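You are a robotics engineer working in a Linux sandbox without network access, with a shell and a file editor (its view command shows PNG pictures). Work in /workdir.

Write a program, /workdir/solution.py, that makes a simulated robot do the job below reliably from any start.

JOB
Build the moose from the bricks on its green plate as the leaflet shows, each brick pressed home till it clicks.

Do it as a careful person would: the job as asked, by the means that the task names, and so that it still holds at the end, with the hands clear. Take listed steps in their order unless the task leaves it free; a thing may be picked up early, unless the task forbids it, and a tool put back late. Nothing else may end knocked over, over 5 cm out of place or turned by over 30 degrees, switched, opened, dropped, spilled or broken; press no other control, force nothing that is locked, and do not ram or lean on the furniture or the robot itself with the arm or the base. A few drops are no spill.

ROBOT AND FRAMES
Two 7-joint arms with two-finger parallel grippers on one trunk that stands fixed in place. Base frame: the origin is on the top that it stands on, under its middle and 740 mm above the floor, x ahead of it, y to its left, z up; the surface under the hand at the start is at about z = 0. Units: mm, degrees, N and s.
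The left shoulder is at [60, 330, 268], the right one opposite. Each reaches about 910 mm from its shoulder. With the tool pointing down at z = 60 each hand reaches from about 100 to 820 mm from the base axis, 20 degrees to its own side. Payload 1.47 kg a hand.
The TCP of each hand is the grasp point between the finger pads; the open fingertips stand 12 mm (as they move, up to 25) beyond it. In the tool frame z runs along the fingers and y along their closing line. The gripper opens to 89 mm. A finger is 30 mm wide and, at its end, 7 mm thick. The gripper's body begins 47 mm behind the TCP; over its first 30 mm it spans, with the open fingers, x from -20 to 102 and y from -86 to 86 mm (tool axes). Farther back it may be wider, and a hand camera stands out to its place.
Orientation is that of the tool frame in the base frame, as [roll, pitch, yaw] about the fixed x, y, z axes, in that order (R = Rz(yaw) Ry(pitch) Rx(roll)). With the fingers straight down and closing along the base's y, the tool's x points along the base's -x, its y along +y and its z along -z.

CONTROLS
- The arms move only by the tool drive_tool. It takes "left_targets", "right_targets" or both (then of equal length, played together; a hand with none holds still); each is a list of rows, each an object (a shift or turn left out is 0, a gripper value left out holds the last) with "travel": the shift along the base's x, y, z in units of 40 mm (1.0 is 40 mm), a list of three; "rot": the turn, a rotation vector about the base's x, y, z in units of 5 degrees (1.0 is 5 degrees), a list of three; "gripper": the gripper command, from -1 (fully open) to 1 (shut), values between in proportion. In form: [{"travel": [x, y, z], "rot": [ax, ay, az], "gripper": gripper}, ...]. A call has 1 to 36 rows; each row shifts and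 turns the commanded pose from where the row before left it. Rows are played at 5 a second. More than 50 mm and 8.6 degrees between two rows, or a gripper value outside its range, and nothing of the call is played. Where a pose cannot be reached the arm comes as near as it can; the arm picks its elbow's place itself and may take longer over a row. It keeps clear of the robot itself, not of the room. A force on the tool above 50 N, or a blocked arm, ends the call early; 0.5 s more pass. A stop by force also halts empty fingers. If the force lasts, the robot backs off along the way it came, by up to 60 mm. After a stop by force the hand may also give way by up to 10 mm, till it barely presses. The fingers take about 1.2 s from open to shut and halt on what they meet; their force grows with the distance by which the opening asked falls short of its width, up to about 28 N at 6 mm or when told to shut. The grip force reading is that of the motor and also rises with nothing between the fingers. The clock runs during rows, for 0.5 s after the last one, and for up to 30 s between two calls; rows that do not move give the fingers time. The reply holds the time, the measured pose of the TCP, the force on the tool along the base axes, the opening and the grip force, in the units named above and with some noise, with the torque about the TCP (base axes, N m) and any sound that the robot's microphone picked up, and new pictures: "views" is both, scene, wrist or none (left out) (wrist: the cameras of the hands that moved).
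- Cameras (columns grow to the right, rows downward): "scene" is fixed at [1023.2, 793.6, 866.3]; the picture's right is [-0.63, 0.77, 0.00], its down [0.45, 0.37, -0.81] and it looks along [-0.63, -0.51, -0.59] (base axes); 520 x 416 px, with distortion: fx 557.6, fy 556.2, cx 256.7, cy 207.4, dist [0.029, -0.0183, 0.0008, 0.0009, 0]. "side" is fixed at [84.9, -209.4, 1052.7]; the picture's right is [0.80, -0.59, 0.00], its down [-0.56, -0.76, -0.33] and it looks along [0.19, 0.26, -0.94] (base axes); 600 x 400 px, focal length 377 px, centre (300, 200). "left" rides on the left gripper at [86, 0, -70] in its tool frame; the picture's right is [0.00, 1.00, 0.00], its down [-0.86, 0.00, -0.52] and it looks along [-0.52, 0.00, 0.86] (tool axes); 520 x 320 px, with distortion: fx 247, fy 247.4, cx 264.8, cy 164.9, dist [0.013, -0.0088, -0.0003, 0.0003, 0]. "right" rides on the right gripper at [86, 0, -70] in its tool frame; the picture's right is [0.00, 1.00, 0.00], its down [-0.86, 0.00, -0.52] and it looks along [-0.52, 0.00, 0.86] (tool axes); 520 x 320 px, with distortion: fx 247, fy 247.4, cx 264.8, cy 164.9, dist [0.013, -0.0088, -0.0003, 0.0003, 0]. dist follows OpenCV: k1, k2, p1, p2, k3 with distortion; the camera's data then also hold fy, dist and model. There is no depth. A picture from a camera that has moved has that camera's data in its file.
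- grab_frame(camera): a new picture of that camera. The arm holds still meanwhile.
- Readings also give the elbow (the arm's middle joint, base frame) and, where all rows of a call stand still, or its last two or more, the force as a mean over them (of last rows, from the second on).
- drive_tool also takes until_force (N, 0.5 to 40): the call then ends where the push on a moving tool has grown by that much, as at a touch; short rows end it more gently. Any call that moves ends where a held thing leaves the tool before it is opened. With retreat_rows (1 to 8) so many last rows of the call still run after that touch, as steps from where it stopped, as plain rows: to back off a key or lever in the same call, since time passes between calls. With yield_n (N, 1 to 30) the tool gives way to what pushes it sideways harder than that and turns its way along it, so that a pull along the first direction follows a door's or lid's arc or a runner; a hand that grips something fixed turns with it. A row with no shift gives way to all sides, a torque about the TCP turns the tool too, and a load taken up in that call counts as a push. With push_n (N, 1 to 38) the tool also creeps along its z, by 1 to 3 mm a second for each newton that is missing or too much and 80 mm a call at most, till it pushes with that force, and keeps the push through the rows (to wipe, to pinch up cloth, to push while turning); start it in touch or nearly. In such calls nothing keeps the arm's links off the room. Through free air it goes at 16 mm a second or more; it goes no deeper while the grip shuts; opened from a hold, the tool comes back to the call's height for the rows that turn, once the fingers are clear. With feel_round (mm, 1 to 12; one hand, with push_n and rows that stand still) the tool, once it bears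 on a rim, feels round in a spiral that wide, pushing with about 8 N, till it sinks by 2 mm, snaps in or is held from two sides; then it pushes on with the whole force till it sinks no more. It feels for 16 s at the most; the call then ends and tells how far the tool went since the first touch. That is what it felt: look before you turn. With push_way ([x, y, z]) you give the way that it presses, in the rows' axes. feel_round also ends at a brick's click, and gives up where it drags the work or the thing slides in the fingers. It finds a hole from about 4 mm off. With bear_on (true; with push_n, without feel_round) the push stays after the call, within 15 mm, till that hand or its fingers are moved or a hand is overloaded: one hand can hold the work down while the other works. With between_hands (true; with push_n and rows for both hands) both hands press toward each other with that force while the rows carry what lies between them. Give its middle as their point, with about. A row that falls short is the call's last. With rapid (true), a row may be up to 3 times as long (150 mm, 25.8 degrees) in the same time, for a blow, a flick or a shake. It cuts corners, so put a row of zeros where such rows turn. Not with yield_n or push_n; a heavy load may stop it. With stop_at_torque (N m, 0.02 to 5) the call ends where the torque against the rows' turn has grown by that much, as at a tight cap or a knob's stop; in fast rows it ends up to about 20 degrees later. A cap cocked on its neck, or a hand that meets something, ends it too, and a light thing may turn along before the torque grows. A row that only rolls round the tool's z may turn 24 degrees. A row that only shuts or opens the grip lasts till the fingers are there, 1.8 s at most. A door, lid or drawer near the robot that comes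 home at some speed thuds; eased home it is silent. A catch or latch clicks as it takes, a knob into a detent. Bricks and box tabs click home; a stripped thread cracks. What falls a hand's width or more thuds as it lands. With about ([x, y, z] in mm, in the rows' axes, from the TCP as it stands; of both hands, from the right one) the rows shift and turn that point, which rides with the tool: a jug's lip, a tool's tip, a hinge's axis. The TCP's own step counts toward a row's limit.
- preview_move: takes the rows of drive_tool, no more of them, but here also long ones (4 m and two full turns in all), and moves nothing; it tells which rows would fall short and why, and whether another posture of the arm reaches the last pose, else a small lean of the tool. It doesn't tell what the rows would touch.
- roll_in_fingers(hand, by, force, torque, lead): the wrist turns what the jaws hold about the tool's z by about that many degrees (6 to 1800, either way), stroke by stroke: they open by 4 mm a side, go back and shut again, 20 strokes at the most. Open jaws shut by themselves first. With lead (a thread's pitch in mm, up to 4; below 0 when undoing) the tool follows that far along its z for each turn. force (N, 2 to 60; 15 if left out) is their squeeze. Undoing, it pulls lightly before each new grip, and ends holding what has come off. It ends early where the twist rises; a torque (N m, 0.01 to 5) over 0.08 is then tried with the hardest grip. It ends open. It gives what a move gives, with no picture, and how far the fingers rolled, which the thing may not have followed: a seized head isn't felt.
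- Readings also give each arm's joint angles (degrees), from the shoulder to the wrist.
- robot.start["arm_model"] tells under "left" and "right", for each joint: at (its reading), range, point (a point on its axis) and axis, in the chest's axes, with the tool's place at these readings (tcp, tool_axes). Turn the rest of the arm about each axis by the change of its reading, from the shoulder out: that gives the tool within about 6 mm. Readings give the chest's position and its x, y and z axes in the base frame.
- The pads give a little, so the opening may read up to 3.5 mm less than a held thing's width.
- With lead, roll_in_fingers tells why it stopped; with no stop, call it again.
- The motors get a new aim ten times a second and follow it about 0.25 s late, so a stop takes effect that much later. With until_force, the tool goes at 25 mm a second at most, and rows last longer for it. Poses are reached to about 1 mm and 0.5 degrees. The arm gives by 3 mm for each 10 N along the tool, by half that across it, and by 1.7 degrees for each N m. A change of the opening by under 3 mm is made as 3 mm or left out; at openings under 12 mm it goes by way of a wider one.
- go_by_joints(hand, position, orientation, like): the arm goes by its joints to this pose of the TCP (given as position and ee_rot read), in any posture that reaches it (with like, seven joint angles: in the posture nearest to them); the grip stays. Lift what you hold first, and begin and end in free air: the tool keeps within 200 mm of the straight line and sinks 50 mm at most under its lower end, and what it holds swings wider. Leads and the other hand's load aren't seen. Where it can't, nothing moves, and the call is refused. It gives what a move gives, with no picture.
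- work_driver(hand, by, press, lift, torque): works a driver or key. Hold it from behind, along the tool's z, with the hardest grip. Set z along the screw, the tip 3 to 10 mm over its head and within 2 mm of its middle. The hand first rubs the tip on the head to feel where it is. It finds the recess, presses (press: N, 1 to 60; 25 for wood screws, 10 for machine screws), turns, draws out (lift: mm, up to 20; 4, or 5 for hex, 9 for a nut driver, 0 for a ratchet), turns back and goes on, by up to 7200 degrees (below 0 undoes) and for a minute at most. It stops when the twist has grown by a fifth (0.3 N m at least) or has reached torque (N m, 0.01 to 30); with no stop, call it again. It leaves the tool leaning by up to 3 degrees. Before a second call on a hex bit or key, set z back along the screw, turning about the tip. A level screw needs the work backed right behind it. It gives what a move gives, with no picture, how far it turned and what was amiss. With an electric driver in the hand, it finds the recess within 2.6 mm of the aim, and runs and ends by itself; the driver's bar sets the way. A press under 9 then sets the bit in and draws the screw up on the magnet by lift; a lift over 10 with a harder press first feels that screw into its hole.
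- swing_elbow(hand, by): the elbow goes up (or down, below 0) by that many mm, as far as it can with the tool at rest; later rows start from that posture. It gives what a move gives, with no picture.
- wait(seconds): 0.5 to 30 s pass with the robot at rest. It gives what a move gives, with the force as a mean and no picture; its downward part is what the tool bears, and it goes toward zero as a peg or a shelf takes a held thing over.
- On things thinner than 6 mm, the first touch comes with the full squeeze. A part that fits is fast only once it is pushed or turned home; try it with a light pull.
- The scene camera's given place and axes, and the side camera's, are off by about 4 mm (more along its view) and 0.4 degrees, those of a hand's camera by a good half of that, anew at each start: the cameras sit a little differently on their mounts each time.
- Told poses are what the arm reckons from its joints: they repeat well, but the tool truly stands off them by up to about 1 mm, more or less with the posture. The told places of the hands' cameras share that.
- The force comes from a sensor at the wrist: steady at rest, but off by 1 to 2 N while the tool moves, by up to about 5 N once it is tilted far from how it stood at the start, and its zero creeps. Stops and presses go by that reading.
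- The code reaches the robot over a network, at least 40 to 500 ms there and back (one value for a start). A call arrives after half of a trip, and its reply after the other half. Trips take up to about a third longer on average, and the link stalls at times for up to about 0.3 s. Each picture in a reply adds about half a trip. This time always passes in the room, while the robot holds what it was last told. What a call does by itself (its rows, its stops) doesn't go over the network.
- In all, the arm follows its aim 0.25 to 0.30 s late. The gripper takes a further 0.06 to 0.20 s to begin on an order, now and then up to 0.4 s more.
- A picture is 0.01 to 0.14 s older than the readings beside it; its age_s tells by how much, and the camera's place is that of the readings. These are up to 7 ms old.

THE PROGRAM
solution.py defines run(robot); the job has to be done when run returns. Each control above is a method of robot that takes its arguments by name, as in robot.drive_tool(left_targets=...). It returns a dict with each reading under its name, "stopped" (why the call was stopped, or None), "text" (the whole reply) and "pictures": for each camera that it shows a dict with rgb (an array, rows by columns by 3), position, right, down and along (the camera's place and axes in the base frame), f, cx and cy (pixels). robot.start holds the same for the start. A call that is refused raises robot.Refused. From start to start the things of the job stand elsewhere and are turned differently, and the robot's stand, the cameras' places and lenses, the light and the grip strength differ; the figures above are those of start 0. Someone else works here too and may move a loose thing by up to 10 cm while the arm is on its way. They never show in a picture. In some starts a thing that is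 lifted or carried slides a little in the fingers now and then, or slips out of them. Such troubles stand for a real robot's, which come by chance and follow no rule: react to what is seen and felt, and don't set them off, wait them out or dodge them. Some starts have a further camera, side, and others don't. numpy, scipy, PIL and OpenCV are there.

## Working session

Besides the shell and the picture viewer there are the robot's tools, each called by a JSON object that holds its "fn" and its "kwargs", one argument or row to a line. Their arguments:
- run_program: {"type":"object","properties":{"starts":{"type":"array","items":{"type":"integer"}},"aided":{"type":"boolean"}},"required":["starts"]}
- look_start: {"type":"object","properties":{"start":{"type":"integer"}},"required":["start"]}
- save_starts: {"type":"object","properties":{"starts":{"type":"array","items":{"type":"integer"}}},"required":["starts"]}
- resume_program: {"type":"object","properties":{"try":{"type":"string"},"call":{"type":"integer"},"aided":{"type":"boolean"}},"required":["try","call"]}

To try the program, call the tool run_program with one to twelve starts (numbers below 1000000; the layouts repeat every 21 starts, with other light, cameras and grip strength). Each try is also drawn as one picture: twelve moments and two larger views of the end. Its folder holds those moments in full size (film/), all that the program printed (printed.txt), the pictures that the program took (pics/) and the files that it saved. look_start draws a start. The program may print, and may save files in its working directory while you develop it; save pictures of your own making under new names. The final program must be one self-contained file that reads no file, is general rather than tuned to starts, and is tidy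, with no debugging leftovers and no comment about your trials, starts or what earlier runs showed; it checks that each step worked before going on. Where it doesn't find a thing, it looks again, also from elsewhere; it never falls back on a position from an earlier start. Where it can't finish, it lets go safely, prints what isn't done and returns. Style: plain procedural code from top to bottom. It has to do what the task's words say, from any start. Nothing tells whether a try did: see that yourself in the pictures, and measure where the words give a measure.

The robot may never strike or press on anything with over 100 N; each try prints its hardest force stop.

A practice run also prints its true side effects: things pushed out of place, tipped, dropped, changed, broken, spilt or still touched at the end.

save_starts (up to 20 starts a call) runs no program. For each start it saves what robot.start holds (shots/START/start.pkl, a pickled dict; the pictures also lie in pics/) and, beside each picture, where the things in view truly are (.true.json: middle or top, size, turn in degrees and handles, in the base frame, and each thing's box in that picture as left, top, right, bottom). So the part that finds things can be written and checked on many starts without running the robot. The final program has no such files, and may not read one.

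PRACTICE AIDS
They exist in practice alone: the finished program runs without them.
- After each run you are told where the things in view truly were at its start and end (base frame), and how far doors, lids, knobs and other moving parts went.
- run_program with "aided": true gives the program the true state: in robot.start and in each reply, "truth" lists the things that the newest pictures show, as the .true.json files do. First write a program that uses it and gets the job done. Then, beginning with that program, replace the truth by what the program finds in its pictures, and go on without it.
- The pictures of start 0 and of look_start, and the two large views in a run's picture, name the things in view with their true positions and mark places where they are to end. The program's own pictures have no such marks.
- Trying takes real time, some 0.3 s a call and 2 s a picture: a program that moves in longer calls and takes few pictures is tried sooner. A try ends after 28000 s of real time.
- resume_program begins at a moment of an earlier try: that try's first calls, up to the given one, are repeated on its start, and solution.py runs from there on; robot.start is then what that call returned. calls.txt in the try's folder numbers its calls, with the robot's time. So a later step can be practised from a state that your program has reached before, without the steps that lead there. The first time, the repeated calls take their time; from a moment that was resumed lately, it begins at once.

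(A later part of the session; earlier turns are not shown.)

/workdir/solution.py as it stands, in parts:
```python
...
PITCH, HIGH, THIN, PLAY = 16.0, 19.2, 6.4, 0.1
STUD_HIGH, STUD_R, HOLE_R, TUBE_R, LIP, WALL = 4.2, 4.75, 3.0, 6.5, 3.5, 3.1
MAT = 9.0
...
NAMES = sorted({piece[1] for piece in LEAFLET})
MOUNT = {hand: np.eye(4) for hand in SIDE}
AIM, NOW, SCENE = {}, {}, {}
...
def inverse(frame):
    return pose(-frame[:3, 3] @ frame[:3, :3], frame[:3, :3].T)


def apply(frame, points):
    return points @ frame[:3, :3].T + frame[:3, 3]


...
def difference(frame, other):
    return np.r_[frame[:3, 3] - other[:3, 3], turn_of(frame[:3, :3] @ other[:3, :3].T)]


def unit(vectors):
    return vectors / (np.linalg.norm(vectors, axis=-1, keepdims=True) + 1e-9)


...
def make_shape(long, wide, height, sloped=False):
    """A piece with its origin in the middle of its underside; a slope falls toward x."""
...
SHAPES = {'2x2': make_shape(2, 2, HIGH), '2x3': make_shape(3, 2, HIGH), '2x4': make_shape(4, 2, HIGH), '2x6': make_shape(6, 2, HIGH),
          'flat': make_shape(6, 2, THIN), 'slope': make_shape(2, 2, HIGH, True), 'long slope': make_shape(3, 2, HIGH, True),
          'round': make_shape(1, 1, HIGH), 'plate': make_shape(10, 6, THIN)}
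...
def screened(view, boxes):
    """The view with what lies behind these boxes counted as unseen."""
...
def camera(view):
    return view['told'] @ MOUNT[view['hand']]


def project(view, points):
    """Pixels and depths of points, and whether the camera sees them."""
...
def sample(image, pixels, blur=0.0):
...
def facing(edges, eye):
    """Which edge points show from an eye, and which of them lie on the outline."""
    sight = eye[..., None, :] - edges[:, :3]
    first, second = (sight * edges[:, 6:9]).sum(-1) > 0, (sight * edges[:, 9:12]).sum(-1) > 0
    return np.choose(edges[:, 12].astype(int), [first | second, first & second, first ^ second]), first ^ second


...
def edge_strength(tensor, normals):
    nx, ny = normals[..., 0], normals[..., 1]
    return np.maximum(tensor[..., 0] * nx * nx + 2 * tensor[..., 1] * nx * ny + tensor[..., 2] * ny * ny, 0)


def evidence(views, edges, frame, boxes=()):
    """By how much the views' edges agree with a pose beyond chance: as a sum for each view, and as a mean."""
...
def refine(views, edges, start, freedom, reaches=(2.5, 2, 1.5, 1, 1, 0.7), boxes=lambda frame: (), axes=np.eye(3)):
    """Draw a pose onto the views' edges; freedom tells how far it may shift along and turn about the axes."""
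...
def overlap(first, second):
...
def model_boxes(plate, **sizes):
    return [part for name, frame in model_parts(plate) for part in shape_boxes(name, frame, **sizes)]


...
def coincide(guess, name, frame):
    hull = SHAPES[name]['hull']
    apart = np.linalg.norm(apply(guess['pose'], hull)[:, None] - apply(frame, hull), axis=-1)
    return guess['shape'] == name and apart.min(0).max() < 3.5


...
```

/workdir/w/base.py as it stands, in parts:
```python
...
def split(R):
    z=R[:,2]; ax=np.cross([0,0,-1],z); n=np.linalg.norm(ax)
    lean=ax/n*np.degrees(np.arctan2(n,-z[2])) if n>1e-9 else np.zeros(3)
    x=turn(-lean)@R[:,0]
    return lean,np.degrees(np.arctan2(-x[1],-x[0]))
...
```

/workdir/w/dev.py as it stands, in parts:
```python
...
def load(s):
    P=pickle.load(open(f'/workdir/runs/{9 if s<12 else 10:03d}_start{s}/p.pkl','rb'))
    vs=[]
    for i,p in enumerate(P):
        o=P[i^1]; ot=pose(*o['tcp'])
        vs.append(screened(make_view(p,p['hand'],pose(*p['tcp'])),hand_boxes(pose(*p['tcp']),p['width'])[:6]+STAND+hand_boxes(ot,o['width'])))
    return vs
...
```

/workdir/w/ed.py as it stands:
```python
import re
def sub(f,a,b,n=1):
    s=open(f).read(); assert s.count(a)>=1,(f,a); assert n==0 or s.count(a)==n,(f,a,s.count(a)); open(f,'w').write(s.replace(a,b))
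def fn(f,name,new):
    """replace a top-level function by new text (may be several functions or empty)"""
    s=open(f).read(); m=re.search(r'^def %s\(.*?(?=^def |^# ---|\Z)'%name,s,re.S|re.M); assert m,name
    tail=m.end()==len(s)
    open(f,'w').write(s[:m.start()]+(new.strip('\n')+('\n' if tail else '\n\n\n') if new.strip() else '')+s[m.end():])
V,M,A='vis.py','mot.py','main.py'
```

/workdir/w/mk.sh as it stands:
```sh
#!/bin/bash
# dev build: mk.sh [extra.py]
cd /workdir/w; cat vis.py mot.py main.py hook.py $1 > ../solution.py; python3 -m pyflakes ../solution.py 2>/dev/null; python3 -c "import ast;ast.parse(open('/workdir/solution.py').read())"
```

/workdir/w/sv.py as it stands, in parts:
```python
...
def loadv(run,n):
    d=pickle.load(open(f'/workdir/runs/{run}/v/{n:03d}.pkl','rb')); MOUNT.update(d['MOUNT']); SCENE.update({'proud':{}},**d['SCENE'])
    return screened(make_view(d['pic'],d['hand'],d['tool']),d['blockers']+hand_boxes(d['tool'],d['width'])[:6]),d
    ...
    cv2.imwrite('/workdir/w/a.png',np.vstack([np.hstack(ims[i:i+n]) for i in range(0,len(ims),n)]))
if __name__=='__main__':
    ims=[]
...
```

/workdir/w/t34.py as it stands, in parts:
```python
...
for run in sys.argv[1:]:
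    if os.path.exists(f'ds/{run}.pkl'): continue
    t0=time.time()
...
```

View /workdir/w/a.png

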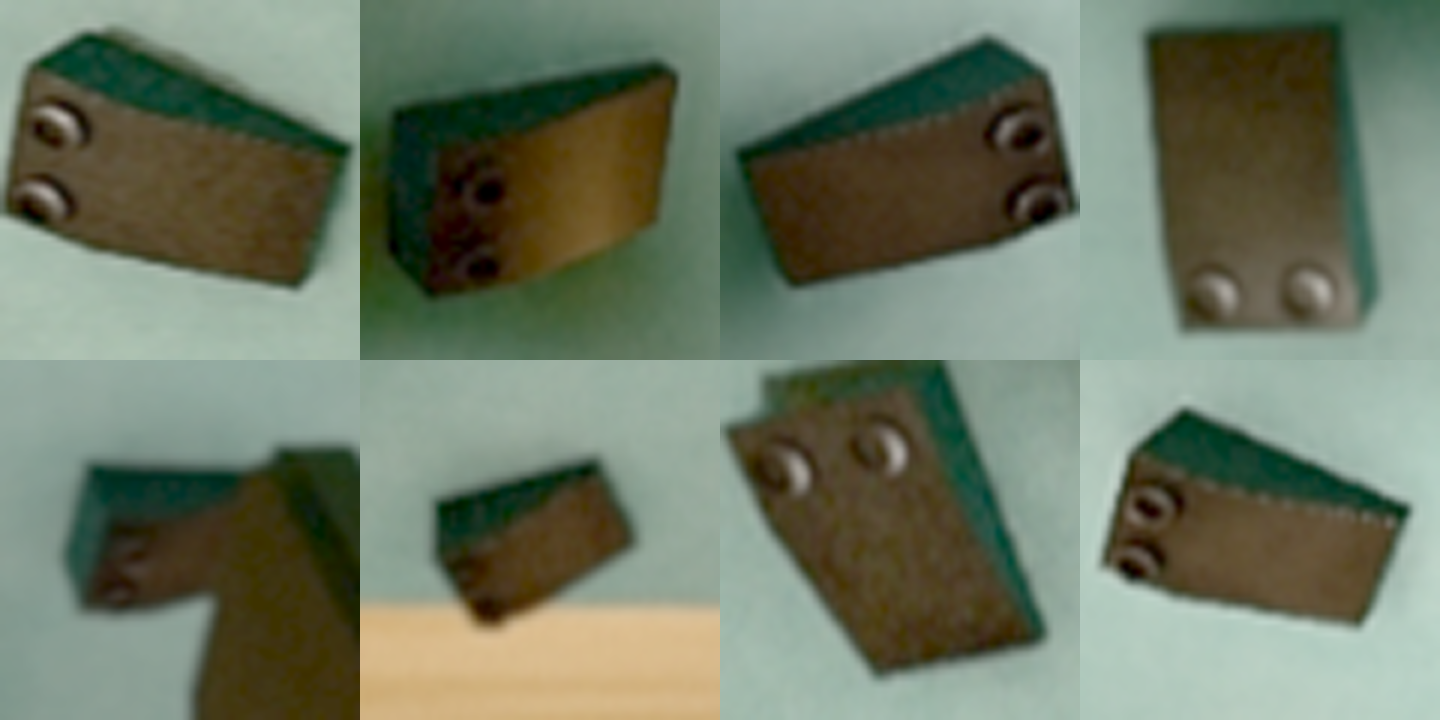

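```bash
cd /workdir/w; cat > t36.py <<'E'
from sv import *
import solution as S, glob
tot={}; lips=(3.5,4.5,5,5.5,6,6.5,7,7.5)
SH={}
for lip in lips:
    S.LIP=lip; SH[lip]={n:make_shape(SHAPES[n]['long'],2,HIGH,True) for n in ('slope','long slope')}
for run in sorted(glob.glob('/workdir/runs/021*'))[1:]:
    run=run.split('/')[-1]; N=len(glob.glob(f'/workdir/runs/{run}/v/*.pkl')); prev=None
    for n in range(50,N):
        d=pickle.load(open(f'/workdir/runs/{run}/v/{n:03d}.pkl','rb')); l=d['SCENE']['load'].get(d['hand'])
        was,prev=prev,l
        if not l or was or not SHAPES[l['shape']]['sloped']: continue
        v,_=loadv(run,n); r=[]
        for lip in lips:
            e=SH[lip][l['shape']]['edges']; f=refine([v],e,v['tool']@l['grip'],[3,1,.7,.3,2,.3],(2,1.5,1,1,.7),axes=v['tool'][:3,:3])
            r.append([evidence([v],e,f)[1],*difference(inverse(v['tool'])@f,l['grip'])[[0,2,4]]])
        tot.setdefault((l['shape'],l['grip'][0,0]>0),[]).append(r)
for k,r in tot.items(): print(k,len(r)); print(np.round(np.median(r,0).T,2))
E
python3 t36.py
```

```text
('slope', np.True_) 17
[[ 0.24  0.23  0.25  0.27  0.29  0.32  0.33  0.33]
 [ 0.03 -0.05 -0.09 -0.09 -0.11 -0.13 -0.12 -0.11]
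 [-0.33 -0.25 -0.26 -0.25 -0.25 -0.27 -0.28 -0.3 ]
 [ 0.23  0.57  0.76  0.94  0.99  0.77  0.45  0.06]]
('long slope', np.True_) 6
[[ 0.1   0.13  0.16  0.17  0.18  0.18  0.18  0.19]
 [-0.31 -0.69 -0.79 -0.76 -0.76 -0.79 -0.86 -0.8 ]
 [-0.47 -0.44 -0.46 -0.46 -0.46 -0.4  -0.35 -0.32]
 [-1.87  0.06  0.13 -0.1  -0.34 -0.69 -1.19 -1.68]]
('slope', np.False_) 15
[[ 0.53  0.54  0.55  0.55  0.54  0.52  0.52  0.51]
 [ 0.03  0.03  0.11  0.18  0.24  0.08 -0.05  0.05]
 [-0.08 -0.08 -0.03 -0.01  0.03 -0.09 -0.13 -0.01]
 [ 1.16  1.16  1.18  1.33  1.26  0.76  1.06  1.22]]
('long slope', np.False_) 9
[[ 0.1   0.11  0.11  0.12  0.12  0.13  0.13  0.13]
 [-2.01 -1.68 -1.49 -1.32 -1.16 -1.01 -0.84 -0.69]
 [-0.65 -0.43 -0.31 -0.17 -0.04  0.13  0.29  0.42]
 [-3.   -2.1  -1.64 -1.17 -0.7  -0.23  0.24  0.71]]
```

```bash
cd /workdir/w; python3 - <<'E'
from ed import *
sub(V,"4.2, 4.75, 3.0, 6.5, 3.5, 3.1","4.2, 4.75, 3.0, 6.5, 6.4, 3.1")
E
sleep 420; cat o0.txt o1.txt | wc -l; ./mk.sh; cat > t37.py <<'E'
# per-point features of the guesses
from sv import *
import solution as S, glob, os
def ext_edges(name):
    e=SHAPES[name]['edges']; e=e[(e[:,15]>0)]
    out=[]
    i=0
    while i<len(e):
        j=i
        while j+1<len(e) and np.allclose(e[j+1,3:],e[i,3:]) and np.linalg.norm(np.cross(e[j+1,:3]-e[i,:3],e[i,3:6]))<1e-6: j+=1
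        if j-i>=3 and not np.allclose(e[i,6:9],e[i,9:12]):
            for k,s in ((i,-1),(j,1)):
                for t in (6,8.5,11,13.5): r=e[k].copy(); r[:3]+=s*t*r[3:6]; r[13]*=(j-i+1)/8; out.append(r)
        i=j+1
    return np.array(out)
EXT={n:ext_edges(n) for n in NAMES}
def pts(view,edges,frame):
    eye=camera(view)[:3,3]; shows,rim=facing(edges,apply(inverse(frame),eye)); edges,rim=edges[shows],rim[shows]
    P=apply(frame,edges[:,:3]); px,depth,seen=project(view,P); sc=view['f']/depth
    al=(project(view,P+.5*edges[:,3:6]@frame[:3,:3].T)[0]-px)*2/sc[:,None]; w=edges[:,13]*np.linalg.norm(al,axis=1).clip(0,1.2); n=unit(al)@[[0,1],[-1,0]]
    if not seen.any(): return np.zeros((0,9),np.float32)
    T=sample(view['tensor'],px); en=T[:,0]+T[:,2]; r=(2*edge_strength(T,n)-en)/(en+1)
    under=np.isclose(edges[:,8],-1)&(np.isclose(edges[:,11],-1)|(np.abs(edges[:,9:12]).sum(1)==0))
    kind=np.where(under,np.where(edges[:,14]>.1,5,4),np.where(edges[:,15]>0,np.where(rim,0,np.where(edges[:,14]>.1,6,1)),np.where(edges[:,13]==.7,2,np.where(edges[:,13]==.3,3,7))))
    return np.c_[r,w,edges[:,14]+.3*rim*edges[:,15],n,kind,sc,en,rim][seen].astype(np.float32)
if __name__=='__main__':
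  for run in sys.argv[1:]:
    D=pickle.load(open(f'ds/{run}.pkl','rb')); V={}; out=[]
    for k,s in enumerate(D['sets']):
        for n in s['ns']:
            if n not in V:
                V[n]=loadv(run,n)[0]
                if s['kind']=='close': V[n]=screened(V[n],model_boxes(SCENE['plate'],grow=2)[1:])
        MOUNT.update(D['MOUNT']); vs=[V[n] for n in s['ns']]
        if s['kind']=='close' and (run=='021_start63' and s['ns'][0]>45 or run=='021_start65' and s['ns'][0]>88):
            if run=='021_start63': continue
            s['own']=None; s['known']=[t for t in s['known'] if t['shape']!='slope']
        elif s['kind']=='close' and not s['held'] and not (run=='021_start63' or run=='021_start68'): continue
        for g in s['G']+([s['own']] if s['own'] else []):
            lab='true' if any(t['shape']!='plate' and coincide(g,t['shape'],t['pose']) for t in s['known']) else 'plate' if overlap(g,s['known'][-1]) else 'wrong' if any(overlap(g,t) for t in s['known']) else 'phantom'
            if lab=='plate': continue
            out.append(dict(run=run,set=k,kind=s['kind'],ns=s['ns'],lab=lab,own=g is s['own'],onown=bool(s['own']) and overlap(g,s['own']),shape=g['shape'],pose=g['pose'],P=[pts(v,SHAPES[g['shape']]['edges'],g['pose']) for v in vs],E=[pts(v,EXT[g['shape']],g['pose']) for v in vs]))
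    pickle.dump(out,open(f'ds/f_{run}.pkl','wb')); print(run,len(out),flush=True)
E
```

```text
21
```

```bash
cd /workdir/w; sleep 100; cat o0.txt o1.txt | wc -l; (OMP_NUM_THREADS=1 python3 t37.py $(cd ../runs; ls -d 021*) > o0.txt 2>&1 &) ; OMP_NUM_THREADS=1 python3 t37.py $(cd ../runs; ls -d 020*) > o1.txt 2>&1; sleep 20; tail -n 3 o0.txt o1.txt; du -sh ds
```

```text
24
==> o0.txt <==
021_start78 458
021_start81 530
021_start88 523

==> o1.txt <==
020_start67 516
020_start74 538
020_start83 532
332M	ds
```

```bash
cd /workdir/w; cat > t38.py <<'E'
import pickle,glob,numpy as np
R=[]
for f in sorted(glob.glob('ds/f_*')):
    for g in pickle.load(open(f,'rb')):
        P=np.concatenate(g['P']).astype(float); nv=len(g['P'])
        if len(P)<10: continue
        E=np.concatenate(g['E']).astype(float)
        wr=np.array([(P[:,0]*P[:,1])[P[:,5]==k].sum() for k in range(8)])/nv; w=np.array([P[:,1][P[:,5]==k].sum() for k in range(8)])/nv
        dm=0; an=0
        for p in g['P']:
            if len(p)<5: continue
            n=p[:,3:5].astype(float); A=(n.T*p[:,1]*(p[:,0]-p[:,2]))@n; B=(n.T*p[:,1])@n+1e-3*np.eye(2)
            dm+=np.linalg.eigvals(np.linalg.solve(B,A)).real.min()*p[:,1].sum()
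            z=(n@[1,1j])**2; r=p[:,0]-p[:,2]; an+=abs(((r-r@p[:,1]/p[:,1].sum())*z)@p[:,1])
        R.append(dict({k:v for k,v in g.items() if k not in 'PE'},wr=wr,w=w,W=w.sum(),s0=(P[:,0]-P[:,2])@P[:,1]/nv,dm=dm/nv,an=an/nv,ex=E[:,0].clip(0)@E[:,1]/nv,ex2=(E[:,0].clip(0)**2)@E[:,1]/nv,exs=E[:,0]@E[:,1]/nv,ew=E[:,1].sum()/nv,scale=P[:,6].mean(),
            neg=(P[:,0].clip(None,0))@P[:,1]/nv,strong=(P[:,0]*(P[:,7]+1)/(P[:,7]+8))@P[:,1]/nv))
pickle.dump(R,open('ds/R.pkl','wb'))
E
python3 t38.py; cat > t39.py <<'E'
import pickle,numpy as np,collections
np.set_printoptions(suppress=True,linewidth=200,precision=2)
R=pickle.load(open('ds/R.pkl','rb'))
sets=collections.defaultdict(list)
for g in R: sets[g['run'],g['set']].append(g)
def rate(name,score,show=False):
    for kind in ('survey','close'):
        T=[];Ph=[];ratio=[]
        for k,s in sets.items():
            if s[0]['kind']!=kind: continue
            t=[g for g in s if g['lab']=='true' and g['onown']]
            if t:
                b=max(t,key=score); T.append(score(b)/b['W']); w=[g for g in s if g['lab']=='wrong' and g['onown']]
                if w:
                    o=max(w,key=score); ratio.append((score(o)+5)/(max(score(b),0)+5))
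                    if show and ratio[-1]>1: print('  ',k,kind,b['ns'],b['shape'],np.round(b['pose'][:3,3]),'%.0f %.2f'%(score(b),T[-1]),o['shape'],'%.0f %.2f'%(score(o),score(o)/o['W']),round(np.degrees(np.arccos(o['pose'][2,2].clip(-1,1)))))
            p=[g for g in s if g['lab']=='phantom']
            if p: o=max(p,key=score); Ph.append(score(o)/o['W'])
        T,Ph,ratio=map(np.array,(T,Ph,ratio))
        print(name,kind,'true',np.percentile(T,[0,1,3,10,50]),'phantom',len(Ph),np.percentile(Ph,[50,90,97,99,100]),'err %.4f'%(T[:,None]<Ph).mean(),'wrong>1: %d >.85: %d of %d'%((ratio>1).sum(),(ratio>.85).sum(),len(ratio)))
if __name__=='__main__':
    for lab in ('true','wrong','phantom'):
        for kind in ('survey','close'):
            G=[g for g in R if g['lab']==lab and g['kind']==kind]
            print(lab,kind,len(G),sum(g['wr'] for g in G)/(sum(g['w'] for g in G)+1e-9),'ext %.2f %.2f'%(sum(g['ex'] for g in G)/sum(g['ew'] for g in G),sum(g['exs'] for g in G)/sum(g['ew'] for g in G)))
    rate('now',lambda g:g['s0'])
    rate('rim',lambda g:g['s0']-.4*g['w'][4])
    rate('dir',lambda g:g['dm']-.4*g['w'][4])
    rate('an',lambda g:g['s0']-g['an']-.4*g['w'][4])
    for a in (.5,1): rate('ext%.1f'%a,lambda g:g['s0']-a*(g['ex']-.12*g['ew'])-.4*g['w'][4])
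    for a in (.5,1): rate('ex2 %.1f'%a,lambda g:g['s0']-a*(g['ex2']-.06*g['ew'])-.4*g['w'][4])
    for a in (.5,1): rate('exs %.1f'%a,lambda g:g['s0']-a*(g['exs'])-.4*g['w'][4])
E
python3 t39.py
```

```text
true survey 1069 [0.8  0.67 0.55 0.43 0.64 0.   0.44 0.65] ext 0.15 0.03
true close 984 [0.75 0.57 0.76 0.53 0.   0.   0.52 0.41] ext 0.15 0.04
wrong survey 4618 [0.53 0.42 0.34 0.26 0.38 0.11 0.13 0.41] ext 0.18 0.06
wrong close 4997 [0.51 0.45 0.46 0.31 0.37 0.18 0.2  0.31] ext 0.20 0.08
phantom survey 217 [0.26 0.27 0.17 0.09 0.48 0.37 0.2  0.19] ext 0.29 0.19
phantom close 421 [0.31 0.48 0.17 0.13 0.57 0.58 0.2  0.18] ext 0.30 0.21
now survey true [0.11 0.21 0.25 0.32 0.44] phantom 118 [0.09 0.23 0.35 0.37 0.38] err 0.0134 wrong>1: 22 >.85: 70 of 456
now close true [-0.08 -0.01  0.15  0.27  0.42] phantom 151 [0.13 0.38 0.42 0.49 0.5 ] err 0.0929 wrong>1: 68 >.85: 129 of 467
rim survey true [0.08 0.21 0.25 0.32 0.44] phantom 118 [0.01 0.13 0.24 0.26 0.28] err 0.0024 wrong>1: 5 >.85: 10 of 456
rim close true [-0.08 -0.01  0.15  0.27  0.42] phantom 151 [0.06 0.24 0.32 0.38 0.38] err 0.0375 wrong>1: 41 >.85: 72 of 467
dir survey true [-0.05  0.09  0.16  0.22  0.37] phantom 118 [-0.31 -0.14 -0.1  -0.09 -0.03] err 0.0000 wrong>1: 2 >.85: 6 of 456
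dir close true [-0.12 -0.05  0.07  0.22  0.38] phantom 151 [-0.21  0.05  0.1   0.14  0.16] err 0.0063 wrong>1: 28 >.85: 69 of 467
an survey true [-0.05  0.1   0.16  0.23  0.38] phantom 118 [-0.12 -0.02  0.    0.02  0.04] err 0.0007 wrong>1: 2 >.85: 6 of 456
an close true [-0.12 -0.05  0.06  0.22  0.38] phantom 151 [-0.05  0.11  0.2   0.26  0.31] err 0.0200 wrong>1: 32 >.85: 79 of 467
ext0.5 survey true [0.09 0.19 0.24 0.31 0.43] phantom 118 [-0.04  0.06  0.17  0.17  0.17] err 0.0007 wrong>1: 4 >.85: 10 of 456
ext0.5 close true [-0.07 -0.02  0.1   0.26  0.41] phantom 151 [0.03 0.17 0.24 0.28 0.29] err 0.0232 wrong>1: 41 >.85: 76 of 467
ext1.0 survey true [0.1  0.17 0.23 0.3  0.42] phantom 118 [-0.08  0.03  0.08  0.09  0.11] err 0.0000 wrong>1: 3 >.85: 11 of 456
ext1.0 close true [-0.07 -0.02  0.06  0.23  0.39] phantom 151 [0.   0.11 0.18 0.22 0.29] err 0.0199 wrong>1: 49 >.85: 99 of 467
ex2 0.5 survey true [0.08 0.2  0.24 0.31 0.43] phantom 118 [-0.03  0.06  0.17  0.18  0.19] err 0.0008 wrong>1: 4 >.85: 9 of 456
ex2 0.5 close true [-0.07 -0.01  0.12  0.26  0.41] phantom 151 [0.03 0.18 0.25 0.27 0.32] err 0.0232 wrong>1: 38 >.85: 77 of 467
ex2 1.0 survey true [0.09 0.18 0.23 0.3  0.43] phantom 118 [-0.06  0.04  0.1   0.12  0.12] err 0.0002 wrong>1: 3 >.85: 10 of 456
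ex2 1.0 close true [-0.07 -0.01  0.11  0.25  0.4 ] phantom 151 [0.01 0.12 0.19 0.24 0.28] err 0.0187 wrong>1: 41 >.85: 96 of 467
exs 0.5 survey true [0.14 0.19 0.25 0.31 0.43] phantom 118 [-0.04  0.06  0.16  0.17  0.17] err 0.0004 wrong>1: 4 >.85: 11 of 456
exs 0.5 close true [-0.08 -0.02  0.1   0.24  0.4 ] phantom 151 [0.03 0.16 0.23 0.26 0.27] err 0.0236 wrong>1: 44 >.85: 85 of 467
exs 1.0 survey true [0.11 0.18 0.24 0.29 0.42] phantom 118 [-0.08  0.02  0.06  0.09  0.1 ] err 0.0000 wrong>1: 3 >.85: 24 of 456
exs 1.0 close true [-0.09 -0.05  0.05  0.21  0.39] phantom 151 [0.01 0.13 0.19 0.24 0.27] err 0.0252 wrong>1: 66 >.85: 124 of 467
```

```bash
cd /workdir/w; cat > t40.py <<'E'
from t39 import *
for s in sets.values():
    own=[g for g in s if g['own']]
    for g in s:
        if own and g['shape']=='round'==own[0]['shape'] and np.linalg.norm(g['pose'][:3,3]-own[0]['pose'][:3,3])<3.5 and g['pose'][:3,2]@own[0]['pose'][:3,2]>.95: g['lab']='true'
f=lambda g:g['dm']-.4*g['w'][4]
rate('dir',f,True)
rate('mix',lambda g:.7*g['dm']+.3*g['s0']-.4*g['w'][4])
rate('dir+ext',lambda g:g['dm']-.4*g['w'][4]-.4*(g['ex2']-.06*g['ew']))
rate('dir rim.55',lambda g:g['dm']-.55*g['w'][4]-.2*g['w'][5])
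B=lambda g:(g['run'][9:],g['kind'],g['ns'][0],g['shape'],np.round(g['pose'][:3,3]).tolist(),round(np.degrees(np.arccos(g['pose'][2,2].clip(-1,1)))),'%.2f %.2f'%(f(g)/g['W'],g['s0']/g['W']))
for kind in ('survey','close'):
    for g in sorted([g for g in R if g['own'] and g['kind']==kind],key=lambda g:f(g)/g['W'])[:8 if kind=='survey' else 22]: print('T',*B(g))
for g in sorted([g for g in R if g['lab']=='phantom'],key=lambda g:-f(g)/g['W'])[:8]: print('P',*B(g))
E
python3 t40.py
```

```text
   ('021_start73', 14) survey [2, 18, 10, 4, 6] 2x2 [408. 326.   9.] 27 0.21 slope 36 0.33 0
   ('021_start73', 16) survey [22, 26, 23, 24] slope [-11. 234.   0.] 6 0.06 2x2 14 0.11 0
dir survey true [-0.05  0.09  0.16  0.22  0.37] phantom 118 [-0.31 -0.14 -0.1  -0.09 -0.03] err 0.0000 wrong>1: 2 >.85: 5 of 456
   ('020_start55', 39) close [54] 2x2 [ 218. -135.    9.] 34 0.30 2x3 36 0.21 6
   ('020_start55', 53) close [96] round [333. 371.  -0.] 14 0.29 long slope 16 0.13 14
   ('020_start56', 45) close [61] slope [437. 455.   9.] 34 0.36 slope 34 0.38 122
   ('020_start60', 31) close [36] 2x2 [213.  68.   9.] 39 0.34 2x2 41 0.32 8
   ('020_start61', 37) close [52] 2x2 [ 214. -226.    9.] 43 0.38 2x2 52 0.40 5
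   ('021_start63', 33) close [43] 2x2 [ 185. -285.    5.] 25 0.27 2x2 30 0.31 17
   ('021_start64', 44) close [62] 2x3 [329.  96.   9.] 19 0.13 2x3 53 0.33 180
   ('021_start65', 40) close [55] 2x2 [207.   5.   9.] 40 0.36 2x2 49 0.38 5
   ('021_start66', 42) close [63] 2x2 [214. 407.   9.] 47 0.41 2x2 61 0.47 5
   ('021_start68', 32) close [38] 2x2 [ 189. -357.    5.] 36 0.38 2x2 38 0.40 21
   ('021_start68', 43) close [59] slope [395. 347.   9.] 31 0.32 slope 49 0.48 123
   ('021_start68', 52) close [83] long slope [344.  96.   9.] -3 -0.03 slope 3 0.03 134
   ('021_start68', 53) close [85] long slope [346.  94.   9.] -3 -0.03 slope 1 0.01 90
   ('021_start68', 59) close [102] long slope [345.  95.   9.] -1 -0.01 slope 4 0.04 90
   ('021_start71', 55) close [97] round [298. 416.   0.] 14 0.29 long slope 21 0.16 6
   ('021_start73', 36) close [45] 2x2 [152.  38.   9.] 18 0.15 2x2 22 0.17 5
dir close true [-0.12 -0.05  0.07  0.22  0.38] phantom 151 [-0.21  0.05  0.1   0.14  0.16] err 0.0063 wrong>1: 16 >.85: 48 of 467
mix survey true [-0.01  0.13  0.18  0.25  0.39] phantom 118 [-0.2  -0.1  -0.06 -0.03 -0.  ] err 0.0000 wrong>1: 2 >.85: 5 of 456
mix close true [-0.1  -0.02  0.09  0.24  0.39] phantom 151 [-0.13  0.07  0.12  0.15  0.18] err 0.0070 wrong>1: 17 >.85: 42 of 467
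dir+ext survey true [-0.05  0.09  0.15  0.21  0.36] phantom 118 [-0.33 -0.18 -0.12 -0.1  -0.03] err 0.0000 wrong>1: 2 >.85: 4 of 456
dir+ext close true [-0.13 -0.06  0.05  0.22  0.37] phantom 151 [-0.23  0.01  0.07  0.12  0.13] err 0.0055 wrong>1: 15 >.85: 41 of 467
dir rim.55 survey true [-0.06  0.09  0.16  0.22  0.37] phantom 118 [-0.34 -0.2  -0.12 -0.1  -0.03] err 0.0000 wrong>1: 2 >.85: 5 of 456
dir rim.55 close true [-0.12 -0.05  0.07  0.22  0.38] phantom 151 [-0.25  0.05  0.1   0.14  0.16] err 0.0054 wrong>1: 16 >.85: 47 of 467
T 88 survey 0 round [246.0, 469.0, 8.0] 90 -0.05 0.11
T 67 survey 0 round [245.0, 469.0, 8.0] 90 -0.02 0.14
T 58 survey 15 flat [22.0, -453.0, 0.0] 0 0.04 0.24
T 73 survey 22 slope [-11.0, 234.0, 0.0] 0 0.06 0.17
T 68 survey 22 2x6 [15.0, 222.0, 0.0] 0 0.06 0.19
T 66 survey 14 round [128.0, 452.0, 0.0] 0 0.09 0.24
T 65 survey 27 slope [68.0, -156.0, 0.0] 0 0.11 0.15
T 55 survey 18 round [236.0, 355.0, 9.0] 0 0.11 0.24
T 68 close 79 long slope [204.0, 102.0, 22.0] 77 -0.25 -0.19
T 68 close 75 long slope [345.0, 96.0, 9.0] 0 -0.12 -0.07
T 68 close 108 long slope [345.0, 94.0, 9.0] 0 -0.09 -0.05
T 65 close 80 long slope [348.0, -189.0, 9.0] 0 -0.08 -0.08
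T 68 close 83 long slope [344.0, 96.0, 9.0] 0 -0.08 0.05
T 68 close 74 long slope [252.0, -68.0, 115.0] 2 -0.08 0.18
T 68 close 95 long slope [346.0, 96.0, 9.0] 0 -0.06 -0.03
T 68 close 89 long slope [346.0, 94.0, 9.0] 0 -0.04 0.04
T 68 close 104 long slope [344.0, 95.0, 9.0] 0 -0.04 -0.01
T 68 close 101 long slope [347.0, 95.0, 9.0] 0 -0.04 0.10
T 68 close 85 long slope [346.0, 94.0, 9.0] 0 -0.03 0.13
T 68 close 91 long slope [347.0, 96.0, 9.0] 0 -0.02 -0.01
T 68 close 97 long slope [347.0, 94.0, 9.0] 0 -0.01 0.00
T 69 close 93 long slope [345.0, -355.0, 9.0] 0 -0.01 0.15
T 68 close 102 long slope [345.0, 95.0, 9.0] 0 -0.01 0.15
T 61 close 92 round [161.0, 74.0, -0.0] 0 0.02 0.13
T 67 close 38 2x2 [91.0, 63.0, -0.0] 0 0.07 0.22
T 81 close 92 long slope [346.0, -265.0, 9.0] 0 0.08 0.11
T 67 close 65 long slope [376.0, -310.0, 9.0] 0 0.10 0.15
T 64 close 101 long slope [345.0, -326.0, 9.0] 0 0.11 0.16
T 68 close 103 long slope [345.0, 94.0, 9.0] 0 0.13 0.17
T 64 close 62 2x3 [329.0, 96.0, 9.0] 0 0.13 0.17
P 65 close 89 round [199.0, 250.0, 8.0] 90 0.17 0.31
P 65 close 100 flat [152.0, 375.0, 9.0] 9 0.16 0.22
P 65 close 118 2x2 [170.0, 304.0, 6.0] 23 0.14 0.18
P 65 close 89 2x2 [184.0, 253.0, 11.0] 7 0.14 0.16
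P 54 close 97 long slope [185.0, 160.0, -2.0] 5 0.11 0.11
P 74 close 103 slope [365.0, -168.0, 25.0] 90 0.11 0.18
P 69 close 108 2x4 [168.0, -91.0, 0.0] 0 0.10 0.12
P 65 close 92 2x4 [168.0, 324.0, 9.0] 0 0.10 0.13
```

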